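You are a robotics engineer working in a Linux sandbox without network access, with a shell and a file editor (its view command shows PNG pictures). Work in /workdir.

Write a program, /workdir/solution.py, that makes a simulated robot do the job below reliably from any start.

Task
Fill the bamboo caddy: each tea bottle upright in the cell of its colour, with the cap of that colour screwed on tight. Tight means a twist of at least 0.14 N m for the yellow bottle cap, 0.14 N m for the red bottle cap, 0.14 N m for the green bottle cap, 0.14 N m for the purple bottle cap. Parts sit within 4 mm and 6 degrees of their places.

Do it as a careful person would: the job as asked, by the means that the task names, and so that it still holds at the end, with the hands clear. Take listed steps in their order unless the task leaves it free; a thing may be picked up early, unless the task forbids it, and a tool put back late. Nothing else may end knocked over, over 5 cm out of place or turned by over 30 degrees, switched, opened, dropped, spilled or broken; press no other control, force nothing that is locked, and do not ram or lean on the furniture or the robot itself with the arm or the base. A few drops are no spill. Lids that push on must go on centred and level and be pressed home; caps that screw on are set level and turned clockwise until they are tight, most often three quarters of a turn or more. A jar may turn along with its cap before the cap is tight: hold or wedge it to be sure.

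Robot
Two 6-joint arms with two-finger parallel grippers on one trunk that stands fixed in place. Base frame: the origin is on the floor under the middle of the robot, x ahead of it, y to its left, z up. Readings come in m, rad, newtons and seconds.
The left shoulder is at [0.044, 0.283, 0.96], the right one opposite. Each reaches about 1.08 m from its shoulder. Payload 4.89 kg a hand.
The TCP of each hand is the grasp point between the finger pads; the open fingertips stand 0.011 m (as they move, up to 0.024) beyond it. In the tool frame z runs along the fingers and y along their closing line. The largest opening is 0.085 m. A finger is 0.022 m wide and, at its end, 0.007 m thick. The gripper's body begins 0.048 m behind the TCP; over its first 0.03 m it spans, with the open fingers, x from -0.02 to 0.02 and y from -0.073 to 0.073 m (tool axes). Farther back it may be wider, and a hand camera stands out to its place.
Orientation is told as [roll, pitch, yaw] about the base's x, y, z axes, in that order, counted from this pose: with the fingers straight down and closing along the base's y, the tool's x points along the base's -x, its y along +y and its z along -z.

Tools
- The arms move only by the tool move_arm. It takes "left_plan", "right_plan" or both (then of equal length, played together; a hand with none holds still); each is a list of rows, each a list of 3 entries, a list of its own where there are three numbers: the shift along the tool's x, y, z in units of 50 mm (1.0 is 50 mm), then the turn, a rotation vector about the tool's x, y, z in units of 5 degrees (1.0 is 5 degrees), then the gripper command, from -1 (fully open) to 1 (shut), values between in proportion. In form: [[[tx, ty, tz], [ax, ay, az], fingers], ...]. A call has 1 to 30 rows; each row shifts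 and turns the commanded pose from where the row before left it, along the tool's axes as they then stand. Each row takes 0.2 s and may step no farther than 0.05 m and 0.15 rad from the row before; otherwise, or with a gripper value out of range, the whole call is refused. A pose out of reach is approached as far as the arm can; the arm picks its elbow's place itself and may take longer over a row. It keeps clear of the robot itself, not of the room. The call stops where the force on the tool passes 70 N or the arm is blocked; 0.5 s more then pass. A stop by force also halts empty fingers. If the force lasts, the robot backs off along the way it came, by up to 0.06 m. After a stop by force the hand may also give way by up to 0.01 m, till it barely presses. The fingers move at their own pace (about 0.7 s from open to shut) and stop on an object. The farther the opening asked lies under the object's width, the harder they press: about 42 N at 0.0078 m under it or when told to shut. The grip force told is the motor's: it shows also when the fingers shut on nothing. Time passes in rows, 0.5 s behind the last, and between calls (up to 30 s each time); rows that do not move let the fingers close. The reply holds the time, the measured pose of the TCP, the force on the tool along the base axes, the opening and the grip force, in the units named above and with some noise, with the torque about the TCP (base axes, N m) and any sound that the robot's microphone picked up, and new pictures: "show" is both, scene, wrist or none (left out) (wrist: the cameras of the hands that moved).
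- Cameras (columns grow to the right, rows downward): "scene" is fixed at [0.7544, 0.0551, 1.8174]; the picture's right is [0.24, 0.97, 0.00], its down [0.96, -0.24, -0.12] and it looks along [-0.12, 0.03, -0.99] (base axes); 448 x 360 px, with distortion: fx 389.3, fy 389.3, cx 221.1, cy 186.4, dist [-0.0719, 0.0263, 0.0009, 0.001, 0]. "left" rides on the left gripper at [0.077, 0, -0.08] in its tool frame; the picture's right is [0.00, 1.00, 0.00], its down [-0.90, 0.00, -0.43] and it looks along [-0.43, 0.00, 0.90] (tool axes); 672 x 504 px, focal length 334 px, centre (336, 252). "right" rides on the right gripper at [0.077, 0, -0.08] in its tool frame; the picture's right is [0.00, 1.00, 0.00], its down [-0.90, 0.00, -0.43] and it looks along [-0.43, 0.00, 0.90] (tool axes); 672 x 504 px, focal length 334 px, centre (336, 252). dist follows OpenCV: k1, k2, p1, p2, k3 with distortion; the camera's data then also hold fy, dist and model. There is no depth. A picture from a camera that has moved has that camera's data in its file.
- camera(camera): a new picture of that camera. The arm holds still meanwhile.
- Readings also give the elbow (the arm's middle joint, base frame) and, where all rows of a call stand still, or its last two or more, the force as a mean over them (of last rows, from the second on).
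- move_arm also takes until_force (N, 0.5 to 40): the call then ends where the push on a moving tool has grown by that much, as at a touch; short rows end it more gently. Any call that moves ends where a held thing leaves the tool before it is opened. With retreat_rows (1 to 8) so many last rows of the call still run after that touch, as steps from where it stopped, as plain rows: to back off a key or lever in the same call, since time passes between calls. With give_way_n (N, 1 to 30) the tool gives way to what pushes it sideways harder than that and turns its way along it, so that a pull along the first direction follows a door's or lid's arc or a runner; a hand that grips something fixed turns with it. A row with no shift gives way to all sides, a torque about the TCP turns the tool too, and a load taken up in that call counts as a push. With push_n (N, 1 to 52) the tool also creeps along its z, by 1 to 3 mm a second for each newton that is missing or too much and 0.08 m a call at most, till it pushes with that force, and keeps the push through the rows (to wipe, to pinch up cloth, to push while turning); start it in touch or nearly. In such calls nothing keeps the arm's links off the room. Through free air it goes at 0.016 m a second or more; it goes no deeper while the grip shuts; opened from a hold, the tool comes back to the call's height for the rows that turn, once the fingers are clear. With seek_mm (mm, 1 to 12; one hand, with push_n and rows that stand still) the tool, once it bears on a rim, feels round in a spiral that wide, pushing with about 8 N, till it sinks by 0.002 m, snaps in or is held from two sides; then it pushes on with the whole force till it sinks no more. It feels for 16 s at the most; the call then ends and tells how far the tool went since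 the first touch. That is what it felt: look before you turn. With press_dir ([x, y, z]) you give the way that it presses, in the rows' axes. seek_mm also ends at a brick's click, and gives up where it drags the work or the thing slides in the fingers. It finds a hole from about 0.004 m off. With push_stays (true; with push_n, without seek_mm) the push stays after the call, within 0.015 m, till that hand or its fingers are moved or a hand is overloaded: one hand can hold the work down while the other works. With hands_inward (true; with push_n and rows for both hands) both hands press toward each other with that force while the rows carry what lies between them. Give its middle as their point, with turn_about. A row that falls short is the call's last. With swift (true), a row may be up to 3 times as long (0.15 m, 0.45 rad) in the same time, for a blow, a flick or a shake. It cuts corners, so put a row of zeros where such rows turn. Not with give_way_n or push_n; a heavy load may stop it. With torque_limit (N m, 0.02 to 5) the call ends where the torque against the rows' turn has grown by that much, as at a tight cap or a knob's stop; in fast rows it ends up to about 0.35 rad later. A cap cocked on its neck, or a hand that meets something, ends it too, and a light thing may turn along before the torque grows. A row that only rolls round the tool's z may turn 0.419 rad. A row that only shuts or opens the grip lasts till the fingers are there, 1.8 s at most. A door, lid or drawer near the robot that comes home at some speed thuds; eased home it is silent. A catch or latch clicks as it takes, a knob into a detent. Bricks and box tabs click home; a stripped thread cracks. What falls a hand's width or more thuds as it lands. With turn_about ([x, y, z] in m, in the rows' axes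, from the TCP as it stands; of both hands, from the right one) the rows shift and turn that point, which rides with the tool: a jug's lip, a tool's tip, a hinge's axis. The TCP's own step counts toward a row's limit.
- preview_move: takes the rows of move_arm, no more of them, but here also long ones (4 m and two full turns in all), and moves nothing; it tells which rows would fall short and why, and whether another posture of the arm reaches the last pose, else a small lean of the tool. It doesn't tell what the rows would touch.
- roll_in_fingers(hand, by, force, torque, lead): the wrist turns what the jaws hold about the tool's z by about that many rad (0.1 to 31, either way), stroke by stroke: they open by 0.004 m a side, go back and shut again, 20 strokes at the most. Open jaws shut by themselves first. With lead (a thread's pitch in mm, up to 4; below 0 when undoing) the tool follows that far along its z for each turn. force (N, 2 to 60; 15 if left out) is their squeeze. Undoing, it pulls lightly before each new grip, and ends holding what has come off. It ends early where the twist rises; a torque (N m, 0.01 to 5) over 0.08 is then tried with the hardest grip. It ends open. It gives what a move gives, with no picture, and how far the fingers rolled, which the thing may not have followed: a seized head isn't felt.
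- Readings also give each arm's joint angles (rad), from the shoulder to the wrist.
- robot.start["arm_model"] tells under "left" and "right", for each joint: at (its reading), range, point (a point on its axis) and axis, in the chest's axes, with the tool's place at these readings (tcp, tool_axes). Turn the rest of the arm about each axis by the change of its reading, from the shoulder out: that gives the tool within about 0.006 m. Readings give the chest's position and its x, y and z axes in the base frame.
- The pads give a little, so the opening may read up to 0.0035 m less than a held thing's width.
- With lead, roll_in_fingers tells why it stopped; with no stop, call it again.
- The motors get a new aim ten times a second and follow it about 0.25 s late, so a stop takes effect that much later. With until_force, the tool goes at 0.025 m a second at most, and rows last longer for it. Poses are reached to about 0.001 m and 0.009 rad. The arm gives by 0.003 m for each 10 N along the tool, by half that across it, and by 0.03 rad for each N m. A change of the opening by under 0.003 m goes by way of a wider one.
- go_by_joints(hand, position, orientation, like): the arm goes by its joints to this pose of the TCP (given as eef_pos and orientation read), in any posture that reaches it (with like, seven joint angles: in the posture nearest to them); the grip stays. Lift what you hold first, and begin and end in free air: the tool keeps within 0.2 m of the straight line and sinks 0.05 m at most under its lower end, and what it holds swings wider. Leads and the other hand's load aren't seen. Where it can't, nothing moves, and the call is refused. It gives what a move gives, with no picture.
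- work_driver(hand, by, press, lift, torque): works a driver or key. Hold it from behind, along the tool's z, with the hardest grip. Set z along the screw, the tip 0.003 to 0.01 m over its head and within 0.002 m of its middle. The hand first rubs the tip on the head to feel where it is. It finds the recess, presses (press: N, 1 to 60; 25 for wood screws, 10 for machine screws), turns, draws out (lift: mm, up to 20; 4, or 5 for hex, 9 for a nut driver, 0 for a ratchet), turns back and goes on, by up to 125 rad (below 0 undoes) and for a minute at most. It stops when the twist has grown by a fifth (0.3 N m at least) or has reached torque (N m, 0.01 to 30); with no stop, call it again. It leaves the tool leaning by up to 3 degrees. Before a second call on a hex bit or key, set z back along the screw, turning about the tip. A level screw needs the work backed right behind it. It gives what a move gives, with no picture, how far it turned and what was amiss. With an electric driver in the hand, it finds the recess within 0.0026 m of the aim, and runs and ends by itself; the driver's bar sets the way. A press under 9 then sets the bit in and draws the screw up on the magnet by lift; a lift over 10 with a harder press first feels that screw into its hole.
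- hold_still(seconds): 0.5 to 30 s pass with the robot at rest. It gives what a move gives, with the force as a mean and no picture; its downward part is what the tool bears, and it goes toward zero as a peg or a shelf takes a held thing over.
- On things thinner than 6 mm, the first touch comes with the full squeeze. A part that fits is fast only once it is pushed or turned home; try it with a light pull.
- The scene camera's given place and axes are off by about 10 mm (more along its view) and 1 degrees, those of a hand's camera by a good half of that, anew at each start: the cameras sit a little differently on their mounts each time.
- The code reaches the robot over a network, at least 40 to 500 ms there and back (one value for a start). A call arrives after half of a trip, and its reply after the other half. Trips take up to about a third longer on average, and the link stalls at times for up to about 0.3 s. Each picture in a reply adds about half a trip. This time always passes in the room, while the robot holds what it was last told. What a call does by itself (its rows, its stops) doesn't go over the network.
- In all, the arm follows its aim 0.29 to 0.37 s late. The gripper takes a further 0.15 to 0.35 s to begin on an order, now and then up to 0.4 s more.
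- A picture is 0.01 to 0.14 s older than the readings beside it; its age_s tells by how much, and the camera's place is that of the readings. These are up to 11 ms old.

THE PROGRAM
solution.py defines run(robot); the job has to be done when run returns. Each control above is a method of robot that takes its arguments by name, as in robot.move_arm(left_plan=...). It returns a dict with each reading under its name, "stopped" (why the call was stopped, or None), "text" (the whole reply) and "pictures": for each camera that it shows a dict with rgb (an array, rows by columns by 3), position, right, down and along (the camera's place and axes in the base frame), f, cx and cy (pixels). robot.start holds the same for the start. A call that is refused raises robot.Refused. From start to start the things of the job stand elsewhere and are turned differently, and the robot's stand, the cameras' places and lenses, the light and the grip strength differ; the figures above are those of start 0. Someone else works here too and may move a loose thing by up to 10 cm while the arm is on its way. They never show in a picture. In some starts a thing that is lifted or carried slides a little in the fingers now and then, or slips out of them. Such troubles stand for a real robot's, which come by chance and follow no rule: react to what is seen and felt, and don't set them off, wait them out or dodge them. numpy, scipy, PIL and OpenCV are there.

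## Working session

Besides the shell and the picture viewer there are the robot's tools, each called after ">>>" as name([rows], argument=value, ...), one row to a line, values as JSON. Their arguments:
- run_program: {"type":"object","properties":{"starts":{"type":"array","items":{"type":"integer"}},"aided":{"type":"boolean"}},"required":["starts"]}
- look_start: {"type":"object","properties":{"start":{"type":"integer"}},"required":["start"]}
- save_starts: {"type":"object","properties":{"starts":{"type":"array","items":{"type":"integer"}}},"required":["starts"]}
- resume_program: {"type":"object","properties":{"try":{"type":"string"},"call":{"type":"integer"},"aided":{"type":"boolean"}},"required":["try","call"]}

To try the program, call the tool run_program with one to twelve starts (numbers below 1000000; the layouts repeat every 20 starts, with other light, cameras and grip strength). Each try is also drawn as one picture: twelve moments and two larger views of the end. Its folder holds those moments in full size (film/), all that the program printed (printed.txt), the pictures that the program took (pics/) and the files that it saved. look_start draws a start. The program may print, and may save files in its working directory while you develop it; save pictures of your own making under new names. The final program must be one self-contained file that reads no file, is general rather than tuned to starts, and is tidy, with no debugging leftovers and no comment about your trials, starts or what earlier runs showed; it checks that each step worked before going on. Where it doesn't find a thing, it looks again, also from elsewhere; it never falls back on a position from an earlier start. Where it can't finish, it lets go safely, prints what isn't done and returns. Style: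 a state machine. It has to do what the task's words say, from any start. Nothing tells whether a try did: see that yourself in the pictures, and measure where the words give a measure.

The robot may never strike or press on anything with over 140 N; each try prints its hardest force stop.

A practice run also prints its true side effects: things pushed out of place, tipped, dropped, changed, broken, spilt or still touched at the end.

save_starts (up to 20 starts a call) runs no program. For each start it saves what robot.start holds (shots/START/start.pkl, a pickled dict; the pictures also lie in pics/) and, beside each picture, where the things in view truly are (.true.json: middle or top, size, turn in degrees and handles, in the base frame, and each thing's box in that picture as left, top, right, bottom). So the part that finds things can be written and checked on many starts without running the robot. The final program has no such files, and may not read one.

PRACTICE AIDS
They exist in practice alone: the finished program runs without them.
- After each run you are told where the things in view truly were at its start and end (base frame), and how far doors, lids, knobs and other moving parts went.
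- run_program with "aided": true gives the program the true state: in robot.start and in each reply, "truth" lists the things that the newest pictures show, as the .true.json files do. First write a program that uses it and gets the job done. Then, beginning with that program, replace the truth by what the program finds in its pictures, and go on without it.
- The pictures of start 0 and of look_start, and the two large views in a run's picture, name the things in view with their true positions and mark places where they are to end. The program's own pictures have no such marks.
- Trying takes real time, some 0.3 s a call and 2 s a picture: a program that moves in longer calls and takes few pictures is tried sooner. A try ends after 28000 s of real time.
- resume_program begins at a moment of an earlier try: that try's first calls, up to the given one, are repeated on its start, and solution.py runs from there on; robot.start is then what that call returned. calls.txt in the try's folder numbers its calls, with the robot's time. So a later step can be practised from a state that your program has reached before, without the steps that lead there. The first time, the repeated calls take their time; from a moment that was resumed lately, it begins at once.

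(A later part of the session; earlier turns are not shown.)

```bash
cd /workdir; ls; wc -l src/*.py dev/devtail.py; cat build.sh; cat src/a_head.py
```

```text
build.sh
dev
pics
runs
shots
solution.py
src
start0
   97 src/a_head.py
  382 src/b_vision.py
  225 src/c_arm.py
  466 src/d_job.py
   63 dev/devtail.py
 1233 total
#!/bin/bash
cd /workdir
cat src/a_head.py src/b_vision.py src/c_arm.py src/d_job.py > dev/sol.py
if [ "$1" = final ]; then cp dev/sol.py solution.py; else cat dev/sol.py dev/devtail.py $2 > solution.py; fi
python -m pyflakes dev/sol.py 2>/dev/null; python -c "import ast;ast.parse(open('solution.py').read())"; wc -l solution.py
"""Fill the bamboo caddy: each tea bottle in the cell of its colour, with its cap screwed on tight.

The scene camera gives the rough layout. Each hand camera is calibrated on the caddy and then measures
bottles and caps by fitting their outlines, on the table and in the fingers. The left hand takes the
bottles and the right hand the caps; what one hand cannot bring home, it sets down for the other.
Lengths are in metres, angles in radians, places in the robot's base frame.
"""
import itertools
import math

import cv2
import numpy as np
from scipy.spatial.transform import Rotation

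COLOURS = ('yellow', 'red', 'green', 'purple')
TABLE = 0.8
UP = np.array([0.0, 0.0, 1.0])


# ---------------------------------------------------------------------------------------------- geometry

def wrap(angle, period=2 * math.pi):
    return (angle + period / 2) % period - period / 2


def heading(angle):
    return np.array([math.cos(angle), math.sin(angle), 0.0])


def turn(vector):
    return cv2.Rodrigues(np.array(vector, float))[0]


def at_height(point, z):
    return np.array([point[0], point[1], z])


def apart(a, b):
    """Distance in the plane of the table."""
    return math.hypot(a[0] - b[0], a[1] - b[1])


def lean_of(axis):
    """The level rotation vector that takes the vertical to this axis."""
    side = np.cross(UP, axis)
    size = np.linalg.norm(side)
    return side * math.atan2(size, axis[2]) / size if size > 1e-9 else np.array([math.pi * (axis[2] < 0), 0, 0])


class Pose:
    """Axes and origin of a rigid thing; calling it takes the thing's points to the outer frame."""

    def __init__(self, axes, origin):
        self.axes = np.array(axes, float)
        self.origin = np.array(origin, float)

    def __call__(self, points):
        return np.asarray(points) @ self.axes.T + self.origin

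    def __matmul__(self, other):
        return Pose(self.axes @ other.axes, self(other.origin))

    def inverse(self):
        return Pose(self.axes.T, -self.origin @ self.axes)

    @property
    def tilt(self):
        return math.acos(np.clip(self.axes[2, 2], -1, 1))

    @property
    def yaw(self):
        level = turn(-lean_of(self.axes[:, 2])) @ self.axes
        return math.atan2(level[1, 0], level[0, 0])


def upright(yaw, origin):
    return Pose(turn(yaw * UP), origin)


def box(xs, ys, zs):
    return np.array(list(itertools.product(xs, ys, zs)), float)


def ring(radius, z, straight=0.0, count=40):
    """A circle, or a square with rounded corners, around the z axis."""
    a = (np.arange(count) + 0.5) * 2 * math.pi / count
    xy = np.c_[np.cos(a), np.sin(a)]
    return np.c_[radius * xy + straight * np.sign(xy), np.full(count, z)]


def depth_in(polygon, points):
    """How far each point lies inside a convex polygon; negative outside."""
    side = np.roll(polygon, -1, 0) - polygon
    normals = np.c_[side[:, 1], -side[:, 0]] / (np.linalg.norm(side, axis=1, keepdims=True) + 1e-9)
    return ((polygon * normals).sum(1) - points @ normals.T).min(1)
```

```bash
cd /workdir; cat src/b_vision.py
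```

```text
# ---------------------------------------------------------------------------------------------- pictures

# Hue range in degrees, and the saturation from which a pixel surely counts.
HUES = dict(red=(-12, 20, 0.3), wood=(22, 35.5, 0.4), yellow=(35.5, 55, 0.4), green=(55, 155, 0.2), purple=(252, 346, 0.13))
TINTS = dict(yellow=(0.5, 0.3, -0.8), red=(0.8, -0.45, -0.4), green=(-0.25, 0.8, -0.6),
             purple=(0.38, -0.87, 0.36), wood=(0.65, 0.1, -0.75))
TINTS_ON_WOOD = dict(yellow=(0.3, 0.45, -0.85), red=(0.45, -0.88, 0.0), green=(-0.85, 0.5, 0.15),
                     purple=(-0.2, -0.6, 0.77))
DARKER = (-0.5, -0.4, -0.2)


def sample(image, pixels, outside=np.nan):
    """The image's values at these (column, row) places."""
    flat = pixels.reshape(-1, 2).astype(np.float32)
    grid = np.vstack([flat, np.zeros((1024 - len(flat) % 1024, 2), np.float32)]).reshape(-1, 1024, 2)
    values = cv2.remap(image, grid, None, cv2.INTER_LINEAR, borderValue=(outside,) * 4)
    return values.reshape(grid.size // 2, -1)[:len(flat)].reshape(pixels.shape[:-1] + image.shape[2:])


class View:
    """A white-balanced picture with the pose of its camera (x right, y down, z along the view)."""

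    def __init__(self, picture, nominal, mount):
        rgb = picture['rgb'].astype(np.float32)
        for limit in (0.3, 0.15):
            top = rgb.max(2)
            grey = rgb[(top > 50) & (top < 235) & (top - rgb.min(2) < limit * top)]
            if len(grey) > 2000:
                rgb /= np.median(grey / grey.mean(1, keepdims=True), axis=0)
        self.rgb = rgb
        self.hsv = cv2.cvtColor(cv2.GaussianBlur(rgb, (0, 0), 0.7), cv2.COLOR_RGB2HSV)
        self.masks = {}
        self.covered = []
        self.focal = np.array([picture['f'], picture.get('fy', picture['f'])])
        self.centre = np.array([picture['cx'], picture['cy']])
        self.radial = picture.get('dist', (0.0, 0.0))[:2]
        self.nominal = nominal
        self.set_mount(mount)

    def set_mount(self, mount):
        """Corrects the camera's nominal pose by a shift and a rotation vector in its own axes."""
        self.camera = self.nominal @ Pose(turn(mount[3:]), mount[:3])

    def distortion(self, xy):
        square = np.minimum((xy ** 2).sum(-1, keepdims=True), 2.0)
        return 1 + self.radial[0] * square + self.radial[1] * square ** 2

    def project(self, points):
        local = (points - self.camera.origin) @ self.camera.axes
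        xy = local[..., :2] / np.maximum(local[..., 2:], 0.01)
        return xy * self.distortion(xy) * self.focal + self.centre

    def cast(self, pixels, z):
        """Where the rays through these pixels meet the level plane at height z."""
        xy = seen = (np.asarray(pixels, float) - self.centre) / self.focal
        for _ in range(4):
            xy = seen / self.distortion(xy)
        rays = np.concatenate([xy, np.ones_like(xy[..., :1])], -1) @ self.camera.axes.T
        return self.camera.origin + rays * (z - self.camera.origin[2]) / np.minimum(rays[..., 2:], -0.05)

    def scale(self, point):
        """Pixels per metre at this point."""
        return self.focal[0] / max((point - self.camera.origin) @ self.camera.axes[:, 2], 0.03)

    def shows(self, point, margin=0.0):
        pixel, border = self.project(point), margin * self.scale(point)
        return bool(np.all(pixel > border) and np.all(pixel < np.array(self.rgb.shape[1::-1]) - border))

    def mask(self, colour):
        """For each pixel, from 0 to 1, how surely it has this colour."""
        if colour not in self.masks:
            hue, saturation, value = cv2.split(self.hsv)
            low, high, vivid = HUES[colour]
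            inside = (high - low) / 2 - np.abs(wrap(hue - (low + high) / 2, 360))
            chroma = (saturation * value * np.clip(inside / 3 + 0.5, 0, 1)).astype(np.float32)
            sharp = np.clip(3 * chroma / (cv2.dilate(chroma, np.ones((3, 3))) + 1e-3) - 1.2, 0, 1)
            self.masks[colour] = sharp * np.clip(2 * np.minimum(saturation / vivid, chroma / (45 * vivid)) - 1, 0, 1)
        return self.masks[colour]

    def outline(self, pose, corners, spacing=3.0):
        """A convex part's silhouette: points in the thing's frame, outward normals and the polygon in pixels."""
        pixels = self.project(pose(corners))
        first = cv2.convexHull(pixels.astype(np.float32), returnPoints=False)[:, 0]
        second = np.roll(first, -1)
        side = pixels[second] - pixels[first]
        length = np.linalg.norm(side, axis=1) + 1e-9
        ends = np.r_[0, np.cumsum(length)]
        count = int(np.clip(ends[-1] / spacing, 24, 250))
        marks = (np.arange(count) + 0.5) * ends[-1] / count
        k = np.searchsorted(ends, marks) - 1
        part = ((marks - ends[k]) / length[k])[:, None]
        points = corners[first[k]] * (1 - part) + corners[second[k]] * part
        return points, np.c_[side[k, 1], -side[k, 0]] / length[k, None], pixels[first]

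    def edges_near(self, pixels, normals, tints, reach):
        """Along each normal, the offset at which the tint falls off most, and by how much (nan off the picture)."""
        steps = np.arange(-reach - 2, reach + 2.01, 0.5)
        line = pixels[:, None] + steps[:, None] * normals[:, None]
        beside = np.c_[-normals[:, 1], normals[:, 0]][:, None]
        colours = sum(sample(self.rgb, line + k * beside) for k in (-1, 0, 1)) / 3
        profile = (colours * tints[:, None]).sum(-1)
        fall, steps = profile[:, :-4] - profile[:, 4:], steps[2:-2]
        shown = ~np.isnan(fall).any(1)
        fall = np.nan_to_num(fall)
        peak = np.argmax(fall * (1 - 0.4 * (steps / (reach + 1)) ** 2), 1)
        window = np.clip(peak, 2, len(steps) - 3)[:, None] + np.arange(-2, 3)
        fall = np.take_along_axis(fall, window, 1)
        strength = fall.max(1)
        weight = np.maximum(fall - strength[:, None] / 2, 0) + 1e-9
        return (weight * steps[window]).sum(1) / weight.sum(1), np.where(shown, strength, np.nan)


# ---------------------------------------------------------------------------------------------- the things

class Caddy:
    """Its frame has the origin under its middle and x along the row of cells; the colour strips lie at -y."""
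    HALF_LENGTH, HALF_WIDTH, HEIGHT, FLOOR = 0.1395, 0.0334, 0.052, 0.010
    CELLS = (np.arange(4) - 1.5) * 0.0681
    STRIP = box((-0.022, 0.022), (-0.03235, -0.02785), (HEIGHT,))
    MOUTH = box((-0.0251, 0.0251), (-0.0251, 0.0251), (0.0505,))
    BODY = box((-HALF_LENGTH, HALF_LENGTH), (-HALF_WIDTH, HALF_WIDTH), (0, HEIGHT))
    CONTENT = box((-0.024, 0.024), (-0.024, 0.024), (HEIGHT, 0.135))
    SOLIDS = [(HALF_LENGTH, HALF_WIDTH, 0.0, 0.0, HEIGHT)]
    colour = 'wood'
    middle = np.array([0, 0, HEIGHT])

    def __init__(self):
        self.pose = None
        self.order = None
        self.filled = set()

    def cell(self, colour):
        """The pose of a bottle that stands in its cell."""
        return self.pose @ upright(0, (self.CELLS[self.order.index(colour)], 0, self.FLOOR))

    def in_sight(self, view, pose, points):
        """Which of its points are hidden neither by the hand nor by the bottles in the cells."""
        covers = view.covered + [view.outline(pose, self.CONTENT + [self.CELLS[self.order.index(c)], 0, 0])[2] for c in self.filled]
        pixels = view.project(pose(points))
        return np.all([np.ones(len(points), bool)] + [depth_in(cover, pixels) < -1 for cover in covers], axis=0)

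    def contour(self, view, pose):
        points, normals, _ = view.outline(pose, self.BODY, 6.0)
        shown = self.in_sight(view, pose, points)
        return points[shown], normals[shown]

    def edges(self, view, pose):
        """The rim's outline, the strips, and the cells' edges that stand out against their dark floors."""
        points, normals = self.contour(view, pose)
        top = points[:, 2] > self.HEIGHT - 1e-6
        parts = [(points[top], normals[top], TINTS['wood'])]
        eye = pose.inverse()(view.camera.origin)
        for x, colour in zip(self.CELLS, self.order or ()):
            points, normals, _ = view.outline(pose, self.STRIP + [x, 0, 0])
            shown = self.in_sight(view, pose, points)
            parts.append((points[shown], normals[shown], TINTS_ON_WOOD[colour]))
            points, normals, _ = view.outline(pose, self.MOUTH + [x, 0, 0], 5.0)
            offset = (points - [x, 0, 0]) * [1, 1, 0]
            wall = np.sign(offset) * (np.abs(offset) > self.MOUTH[-1, 0] - 1e-6)
            shown = self.in_sight(view, pose, points) & (((eye - points) * wall).sum(1) > 0.005)
            parts.append((points[shown], normals[shown], DARKER))
        return parts

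    def read_strips(self, view, pose):
        """How clearly the strips show with the caddy in this pose, and their colours along the row."""
        spots = box(np.linspace(-0.015, 0.015, 7), self.STRIP[:, 1].mean() + np.linspace(-0.002, 0.002, 5), (self.HEIGHT,))
        share = {(x, c): sample(view.mask(c), view.project(pose(spots + [x, 0, 0])), 0).mean()
                 for x in self.CELLS for c in COLOURS}
        return max((sum(share[k] for k in zip(self.CELLS, order)) / 4, order) for order in itertools.permutations(COLOURS))


class Piece:
    """A bottle or a cap. Its frame has the origin under its foot and z along its axis.

    SOLIDS are rounded prisms (half x, half y, rounding, bottom, top) that enclose it. RESTS are the attitudes
    in which it normally stands, FALLS those it may have after a drop. From a score of SURE on, it is found.
    """

    def __init__(self, colour):
        self.colour = colour
        self.name = f'{colour} {type(self).__name__.lower()}'
        self.middle = np.array([0, 0, self.HEIGHT / 2])
        self.pose = None
        self.home = False
        self.failures = 0

    @property
    def centre(self):
        return self.pose(self.middle)

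    def edges(self, view, pose):
        return [(*self.contour(view, pose), TINTS[self.colour])]


class Bottle(Piece):
    HEIGHT, WIDTH, SURE = 0.128, 0.048, 0.45
    SOLIDS = [(0.019, 0.019, 0.005, 0.0, 0.101), (0.0, 0.0, 0.0205, 0.1, HEIGHT + 0.003)]
    BODY = np.vstack([ring(0.0055, 0.0186, 0.0181), ring(0.0055, 0.0951, 0.0181)])
    TOP = np.vstack([ring(0.0191, 0.110), ring(0.0171, HEIGHT)])
    PANEL = box((0.024,), (-0.01164, 0.01164), (0.0431, 0.0865))
    RESTS = [upright(a, (0, 0, TABLE + 0.006)) for a in np.arange(6) * math.pi / 12]
    FALLS = [Pose(turn(a * UP) @ turn((0, math.pi / 2, 0)), (0, 0, TABLE + 0.027)) for a in np.arange(36) * math.pi / 18]

    def contour(self, view, pose, panels=False):
        """The border of the coloured body, less what the neck or the caddy hides."""
        body, body_normals, body_polygon = view.outline(pose, self.BODY)
        neck, neck_normals, neck_polygon = view.outline(pose, self.TOP)
        free = depth_in(neck_polygon, view.project(pose(body))) < -1
        over = depth_in(body_polygon, view.project(pose(neck))) > 1
        parts = [(body[free], body_normals[free]), (neck[over], -neck_normals[over])]
        eye = pose.inverse()(view.camera.origin)
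        for angle in np.arange(4 * panels) * math.pi / 2:
            corners = self.PANEL @ turn(angle * UP).T
            sight = eye - corners.mean(0)
            if sight @ heading(angle) > 0.15 * np.linalg.norm(sight):
                points, normals, _ = view.outline(pose, corners)
                parts.append((points, -normals))
        points, normals = map(np.vstack, zip(*parts))
        shown = points[:, 2] > self.home * (Caddy.HEIGHT - Caddy.FLOOR + 0.005)
        return points[shown], normals[shown]

    def edges(self, view, pose):
        panels = view.scale(pose(self.middle)) > 700
        return [(*self.contour(view, pose, panels), TINTS[self.colour])]


class Cap(Piece):
    HEIGHT, WIDTH, SURE = 0.018, 0.0405, 0.65
    SOLIDS = [(0.0, 0.0, 0.0205, 0.0, HEIGHT)]
    BODY = np.vstack([ring(0.0202, 0.0007), ring(0.020, 0.017), ring(0.0193, HEIGHT)])
    RESTS = [upright(0, (0, 0, TABLE + 0.006))]
    FALLS = ([upright(0, (0, 0, TABLE + z)) for z in (0.025, Caddy.HEIGHT, 0.09, 0.13)]
             + [Pose(turn(a * UP) @ turn((0, math.pi / 2, 0)), (0, 0, TABLE + 0.023)) for a in np.arange(12) * math.pi / 12])

    def contour(self, view, pose):
        return view.outline(pose, self.BODY)[:2]


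# ---------------------------------------------------------------------------------------------- finding and measuring

def contrast(view, thing, pose, shifts=np.zeros((1, 3)), depth=0.0025):
    """For each shift of the pose: how much more of the thing's colour lies inside its contour than outside."""
    points, normals = thing.contour(view, pose)
    if len(points) < 8:
        return np.zeros(len(shifts))
    keep = np.linspace(0, len(points) - 1, min(len(points), 70)).astype(int)
    pixels = view.project(pose(points[keep]) + shifts[:, None])
    step = normals[keep] * max(depth * view.scale(pose(thing.middle)), 1.3)
    mask = view.mask(thing.colour)
    return (sample(mask, pixels - step, 0) - sample(mask, pixels + step, 0)).mean(1)


def slide_to_fit(view, thing, poses, span, step=0.003):
    """The best of these poses, each tried at all level shifts within the span, and its contrast."""
    ticks = np.arange(-span, span + step / 2, step)
    shifts = box(ticks, ticks, (0,))
    best = (-1.0, None)
    for pose in poses:
        scores = contrast(view, thing, pose, shifts, step)
        k = np.argmax(scores)
        if scores[k] > best[0]:
            best = (scores[k], Pose(pose.axes, pose.origin + shifts[k]))
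    return best


def refine(views, thing, guess, slack, reaches=(8, 5, 3, 2), axes=np.eye(3), mount=None):
    """Fits the thing's edges to the pictures.

    slack is the doubt about the guess: three shifts and three turns, along the given axes. A given mount of
    the camera is fitted too, in place. Returns the pose and, for each picture, the share of edges that fit.
    """
    doubt = np.r_[slack, [] if mount is None else [0.006] * 3 + [0.012] * 3]
    x = np.r_[np.zeros(6), [] if mount is None else mount]

    def posed(x):
        if mount is not None:
            for view in views:
                view.set_mount(x[6:])
        spin = turn(axes @ x[3:6]) @ guess.axes
        return Pose(spin, guess(thing.middle) + axes @ x[:3] - spin @ thing.middle)

    def misses(x):
        pose = posed(x)
        return [((view.project(pose(points)) - found) * normals).sum(1) for view, points, normals, found, _ in matches]

    for reach in reaches:
        pose, matches = posed(x), []
        for view in views:
            parts = thing.edges(view, pose)
            points, normals = (np.vstack([part[k] for part in parts]) for k in (0, 1))
            tints = np.vstack([np.tile(tint, (len(p), 1)) for p, _, tint in parts])
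            pixels = view.project(pose(points))
            offsets, strength = view.edges_near(pixels, normals, tints, reach)
            clear = strength > 4
            found = pixels + offsets[:, None] * normals
            matches.append((view, points[clear], normals[clear], found[clear], np.isfinite(strength).sum()))
        for _ in range(4):
            miss = np.concatenate(misses(x))
            slope = np.stack([(np.concatenate(misses(x + d)) - miss) / 1e-4 for d in np.eye(len(x)) * 1e-4], 1)
            weight = 0.25 / (1 + (4 * miss / reach) ** 2)
            x = x - np.linalg.solve(slope.T @ (slope * weight[:, None]) + np.diag(doubt ** -2),
                                    slope.T @ (weight * miss) + x / doubt ** 2)
    shares = [(np.abs(miss) < 1).sum() / max(match[4], 25) for miss, match in zip(misses(x), matches)]
    if mount is not None:
        mount[:] = x[6:]
    return posed(x), shares


def blobs(view, colour, z, count=5):
    """The places, at height z, of the strongest patches of a colour within the hands' range."""
    scale = view.scale(view.cast(view.centre, z))
    density = cv2.GaussianBlur(view.mask(colour), (0, 0), min(0.012 * scale, 20))
    rows, columns = np.nonzero((density == cv2.dilate(density, np.ones((5, 5)))) & (density > 0.08))
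    places = []
    for k in np.argsort(-density[rows, columns]):
        place = view.cast((columns[k], rows[k]), z)
        if 0.3 < place[0] < 1.15 and abs(place[1]) < 0.85 and all(apart(place, p) > 0.035 for p in places):
            places.append(place)
    return places[:count]


def fit_piece(view, piece, guess, slack, reaches=(8, 5, 3, 2), axes=np.eye(3)):
    """Measures a piece near a guess. Returns (score, pose); the score weighs both edges and colour."""
    pose, (share,) = refine([view], piece, guess, slack, reaches, axes)
    return math.sqrt(share * max(contrast(view, piece, pose)[0], 0)), pose


def find_piece(view, piece, attitudes):
    """Searches the whole picture for a piece in one of these attitudes. Returns (score, pose)."""
    best = (0.0, None)
    fine = view.scale(view.cast(view.centre, TABLE)) > 600
    for z in sorted({round(a(piece.middle)[2], 2) for a in attitudes}):
        group = [a for a in attitudes if round(a(piece.middle)[2], 2) == z]
        for place in blobs(view, piece.colour, z):
            poses = [Pose(a.axes, a.origin + (place - a(piece.middle)) * [1, 1, 0]) for a in group]
            score, pose = slide_to_fit(view, piece, poses, 0.3 * piece.HEIGHT + 0.009)
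            if score > 0.15 and fine:
                pose = slide_to_fit(view, piece, [pose], 0.006, 0.002)[1]
                score, pose = fit_piece(view, piece, pose, (0.005, 0.005, 0.003, 0.05, 0.05, 0.15))
            if score > best[0]:
                best = (score, pose)
    return best


def find_caddy(view, caddy):
    """Searches the whole picture for the caddy. Returns (contrast, pose); the pose may be end for end."""
    wood = cv2.morphologyEx((view.mask('wood') > 0.5).astype(np.uint8), cv2.MORPH_CLOSE, np.ones((3, 3)))
    _, labels, stats, _ = cv2.connectedComponentsWithStats(wood)
    guesses = [] if caddy.pose is None else [(caddy.pose.origin, caddy.pose.yaw, 0.5, 0.12)]
    for label in 1 + np.argsort(-stats[1:, cv2.CC_STAT_AREA])[:3]:
        places = view.cast(np.argwhere(labels == label)[:, ::-1], TABLE + 0.04)[:, :2]
        if len(places) > 200:
            axis = np.linalg.eigh(np.cov(places.T))[1][:, 1]
            guesses.append((at_height(places.mean(0), TABLE), math.atan2(axis[1], axis[0]), 0.16, 0.06))
    best = (0.0, None)
    for middle, yaw, swing, span in guesses:
        poses = [upright(yaw + a, middle) for a in np.arange(-swing, swing + 0.01, 0.032)]
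        score, pose = slide_to_fit(view, caddy, poses, span, 0.004)
        if score > best[0]:
            best = (score, pose)
    return best


def bare_table(view, caddy):
    """Places on the table top round the caddy, and how far each lies from any edge or thing in the picture."""
    step = 0.004
    ticks = np.arange(-0.36, 0.361, step)
    places = (box(ticks, ticks, (0,)) + caddy.pose.origin).reshape(len(ticks), len(ticks), 3)
    rgb = cv2.GaussianBlur(sample(view.rgb, view.project(places), 0), (0, 0), 0.8)
    value = rgb.max(2)
    shade = np.log(value + 10)
    steep = np.hypot(cv2.Sobel(shade, cv2.CV_32F, 1, 0), cv2.Sobel(shade, cv2.CV_32F, 0, 1)) / 8
    plain = (steep < 0.055) & (value - rgb.min(2) < 0.3 * value)
    local = np.abs(caddy.pose.inverse()(places))
    beside = (local[..., 0] < caddy.HALF_LENGTH + 0.04) & (local[..., 1] < caddy.HALF_WIDTH + 0.05)
    plain &= value > 0.65 * np.percentile(value[beside & plain], 20) if (beside & plain).any() else False
    _, labels = cv2.connectedComponents(cv2.erode(plain.astype(np.uint8), np.ones((3, 3))))
    joined = np.isin(labels, labels[beside & (labels > 0)])
    room = (cv2.distanceTransform(np.pad(joined, 1).astype(np.uint8), cv2.DIST_L2, 5)[1:-1, 1:-1] + 1) * step
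    return places[::2, ::2].reshape(-1, 3), room[::2, ::2].ravel()
```

```bash
cd /workdir; cat src/c_arm.py
```

```text
# ---------------------------------------------------------------------------------------------- the arms

DOWN = np.diag([-1.0, 1.0, -1.0])
CAMERA = Pose([[0, -0.9025, -0.4307], [1, 0, 0], [0, -0.4307, 0.9025]], (0.077, 0, -0.08))
FINGERS_IN_PICTURE = np.array([[-50.0, 300], [720, 300], [720, 560], [-50, 560]])
WIDEST = 0.085
EASY_STRETCH, FULL_STRETCH = 0.803, 0.813
WRIST_RANGE = 2.8
TRAVEL_HEIGHT = 0.99


class Setback(Exception):
    """A step did not come off."""


def tool_axes(yaw, lean=(0, 0, 0)):
    return turn(lean) @ turn(yaw * UP) @ DOWN


def hand_hull(opening):
    """Points on the outside of the fingers, the gripper's body and its camera, in the tool frame."""
    tip = math.sqrt(0.057 ** 2 - (opening / 2 - 0.005) ** 2) - 0.0322
    sections = ((0, 0.007, 0.011), (0.019, 0.010, 0.011), (0.0375, 0.017, 0.014), (0.045, 0.024, 0.02), (0.054, 0.031, 0.02))
    fingers = [box((-x, 0, x), np.outer((-1, 1), (opening / 2, opening / 2 + y)).ravel(), (tip - back,)) for back, y, x in sections]
    return np.vstack(fingers + [ring(0.04, -0.075, count=12), ring(0.033, -0.06, count=12) + [0.077, 0, 0]])


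def clearance(points, things):
    """The least distance from the points to the things."""
    least = 1.0
    for thing in things:
        local = thing.pose.inverse()(points)
        for half_x, half_y, rounding, bottom, top in thing.SOLIDS:
            beyond = np.abs(local[:, :2]) - (half_x, half_y)
            side = np.linalg.norm(np.maximum(beyond, 0), axis=1) + np.minimum(beyond.max(1), 0) - rounding
            least = min(least, np.max([side, bottom - local[:, 2], local[:, 2] - top], axis=0).min())
    return least


class Arm:
    """One arm with its gripper and camera. It keeps track of the commanded pose as (x, y, z, yaw, lean x, lean y)."""

    def __init__(self, robot, side):
        self.robot, self.side = robot, side
        self.sign = 1 if side == 'left' else -1
        self.base = np.array([0.06, 0.42 * self.sign, 0.96])
        self.parking = np.array([0.45, 0.42 * self.sign, 1.13])
        self.mount = np.zeros(6)
        self.calibrated = False
        self.opening = WIDEST
        self.load = None
        self.grip = None
        self.reply = robot.start
        self.aim = self.measured()

    def reading(self, name):
        return self.reply[f'{self.side}_{name}']

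    @property
    def pose(self):
        return Pose(Rotation.from_euler('xyz', self.reading('orientation')).as_matrix() @ DOWN, self.reading('eef_pos'))

    @property
    def axes(self):
        return tool_axes(self.aim[3], (*self.aim[4:], 0))

    @property
    def holds(self):
        return self.reading('width') > 0.015

    @staticmethod
    def angles(axes, near):
        """Yaw, on the branch near the given one, and lean of these tool axes."""
        flipped = Pose(axes @ DOWN, (0, 0, 0))
        return np.r_[near + wrap(flipped.yaw - near), lean_of(flipped.axes[:, 2])[:2]]

    def measured(self):
        joints = self.reading('joint angles')
        return np.r_[self.pose.origin, self.angles(self.pose.axes, self.sign * (joints[6] - joints[0]))]

    def azimuth(self, position, axes=DOWN):
        """The heading of the arm's plane with the tool there."""
        wrist = position - 0.242 * axes[:, 2] - self.base
        return math.atan2(wrist[1], wrist[0]) + self.sign * math.asin(0.1333 / max(apart(wrist, (0, 0)), 0.14))

    def stretch(self, position, axes=DOWN):
        """The distance that upper arm and forearm have to span with the tool there."""
        azimuth = self.azimuth(position, axes)
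        link = np.cross(axes[:, 2], heading(azimuth + math.pi / 2))
        span = position - 0.242 * axes[:, 2] - self.base - 0.0997 * link / np.linalg.norm(link)
        return math.hypot(span @ heading(azimuth), span[2])

    def twist(self, position, axes):
        """How far the wrist is turned from its middle with the tool there."""
        azimuth = self.azimuth(position, axes)
        return abs(self.angles(axes, azimuth)[0] - azimuth)

    def drawn_in(self, position, axes=DOWN, direction=None):
        """The position, drawn in as far as it takes to be in reach."""
        direction = at_height(self.base - position, 0) if direction is None else direction
        for _ in range(100):
            if self.stretch(position, axes) < EASY_STRETCH + 0.005:
                break
            position = position + 0.003 * direction / np.linalg.norm(direction)
        return position

    def viewpoint(self, target, yaw, distance, lean=np.zeros(3), lowest=TRAVEL_HEIGHT):
        """A tool pose that shows the target above the fingers, leaning outward as far as the reach demands."""
        outward = -heading(self.azimuth(target) + math.pi / 2)
        for extra in np.arange(0, 0.6, 0.03):
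            axes = tool_axes(yaw, lean + extra * outward)
            position = target - axes @ CAMERA(distance * np.array([0, -0.26, 0.97]))
            position[2] = max(position[2], lowest)
            if self.stretch(position, axes) < EASY_STRETCH - 0.008:
                break
        return Pose(axes, self.drawn_in(position, axes))

    def row(self, shift=(0, 0, 0), spin=(0, 0, 0)):
        return [[float(s) / 0.05 for s in shift], [math.degrees(a) / 5 for a in spin], 1 - 2 * self.opening / WIDEST]

    def send(self, rows, show='none', **options):
        """Plays the rows. Returns whether they were stopped; raises a setback if the load is gone."""
        for first in range(0, len(rows), 30):
            shown = show if first + 30 >= len(rows) else 'none'
            self.reply = self.robot.move_arm(**{f'{self.side}_plan': rows[first:first + 30]}, show=shown, **options)
            if self.reply['stopped']:
                break
        if self.load and not self.holds:
            raise Setback(f'the {self.load.name} slipped out')
        return bool(self.reply['stopped'])

    def move(self, *way, axes=None, opening=None, step=0.04, still=0, trust=0.4, **options):
        """Moves through the points of the way, turning to the axes meanwhile. Returns whether it was stopped."""
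        self.opening = self.opening if opening is None else opening
        way = [self.aim[:3]] + [np.array(point, float) for point in way or [self.aim[:3]]]
        goal = self.aim[3:] if axes is None else self.angles(axes, self.azimuth(way[-1], axes))
        progress = np.cumsum([0] + [apart(a, b) + 1e-4 for a, b in zip(way, way[1:])])
        marks = [np.r_[point, self.aim[3:] + (goal - self.aim[3:]) * p / progress[-1]] for point, p in zip(way, progress)]
        path = [self.aim]
        for a, b in zip(marks, marks[1:]):
            length = np.linalg.norm((b - a)[:3])
            count = max(1, math.ceil(length / step), math.ceil(np.linalg.norm((b - a)[3:]) / 0.135))
            eased = [count - 0.4, count - 0.12] if b is marks[-1] and length / count > 0.012 else []
            path += [a + (b - a) * k / count for k in [*range(1, count), *eased, count]]
        poses = [Pose(tool_axes(p[3], (*p[4:], 0)), p[:3]) for p in path]
        steps = [a.inverse() @ b for a, b in zip(poses, poses[1:])]
        rows = [self.row(s.origin, Rotation.from_matrix(s.axes).as_rotvec()) for s in steps] + [self.row()] * still
        stopped = self.send(rows, **options)
        self.aim = path[-1] + (1 if stopped or 'push_n' in options else trust) * (self.measured() - path[-1])
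        return stopped

    def go(self, *way, **options):
        """A move through free air."""
        if self.move(*way, **options):
            raise Setback(f"the {self.side} arm was stopped: {self.reply['stopped']}")

    def look(self, *way, **options):
        """A move through free air, and the picture of the hand's camera at its end."""
        self.go(*way, still=1, show='wrist', **options)
        view = View(self.reply['pictures'][self.side], self.pose @ CAMERA, self.mount)
        view.covered.append(FINGERS_IN_PICTURE)
        if self.load:
            half = self.load.WIDTH / 2 + 0.003
            view.covered.append(view.outline(self.pose @ self.grip, box((-half, half), (-half, half), (0, self.load.HEIGHT)))[2])
        return view

    def above(self, z):
        """The point over the tool at this height or higher."""
        return self.drawn_in(at_height(self.aim, max(self.aim[2], z)), self.axes)

    def look_from(self, pose, height=TRAVEL_HEIGHT, **options):
        return self.look(self.above(height), pose.origin, axes=pose.axes, **options)

    def settle(self, pose, tolerance=0.0008):
        for _ in range(3):
            if apart(self.pose.origin, pose.origin) > tolerance or np.abs(self.pose.axes - pose.axes).max() > 0.015:
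                self.go(pose.origin, axes=pose.axes, step=0.004, trust=0.6)

    def lower(self, z, force, step=0.005):
        """Goes straight down to this height at most. Returns whether it touched something."""
        return self.move(at_height(self.aim, z), step=step, until_force=force)

    def roll(self, angle, pace=0.41, rise=0.0, still=0, **options):
        """Rolls the tool about its axis, clockwise from above for angles over zero. Returns whether it was stopped."""
        count = max(1, math.ceil(abs(angle) / pace))
        rows = [self.row(shift=(0, 0, -rise))] * bool(rise) + [self.row(spin=(0, 0, angle / count))] * count
        stopped = self.send(rows + [self.row()] * still, **options)
        self.aim = self.measured()
        return stopped

    def park(self):
        if np.linalg.norm(self.aim[:3] - self.parking) > 0.02:
            self.go(self.above(TRAVEL_HEIGHT + 0.01), self.parking, axes=tool_axes(0))

    def measure_grip(self, view):
        """Finds how the load sits in the fingers, which it may have slid in."""
        tool, piece, best = self.pose, self.load, (0.0, None)
        slides = [(0, 0, (5, 3, 2)), (0, 0, (20, 12, 6, 3, 2))]
        slides += [(z, a, (12, 6, 3, 2)) for z in (0, 0.005, 0.011, 0.02) for a in (0, 0.07, -0.07, 0.17, -0.17)]
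        for z, angle, reaches in slides:
            guess = tool @ Pose(turn((0, angle, 0)), (0, 0, z)) @ self.grip
            pose, (share,) = refine([view], piece, guess, (0.004, 0.0015, 0.004, 0.06, 0.15, 0.05), reaches, tool.axes)
            if share > best[0] + 0.02:
                best = (share, pose)
            if share > 0.72:
                break
        if best[0] > 0.45:
            self.grip = tool.inverse() @ best[1]
        return best[0] > 0.45

    def tool_for(self, foot, yaw, level=True):
        """The tool pose that brings the load's foot there, with the load as upright as the reach allows."""
        lean = lean_of(tool_axes(yaw) @ self.grip.axes[:, 2])
        for part in (1.0, 0.75, 0.5, 0.25, 0.0) if level else (0.0,):
            axes = tool_axes(yaw, -part * lean)
            position = foot - axes @ self.grip.origin
            if self.stretch(position, axes) < FULL_STRETCH:
                break
        return Pose(axes, position)

    @property
    def foot(self):
        return self.pose(self.grip.origin)
```

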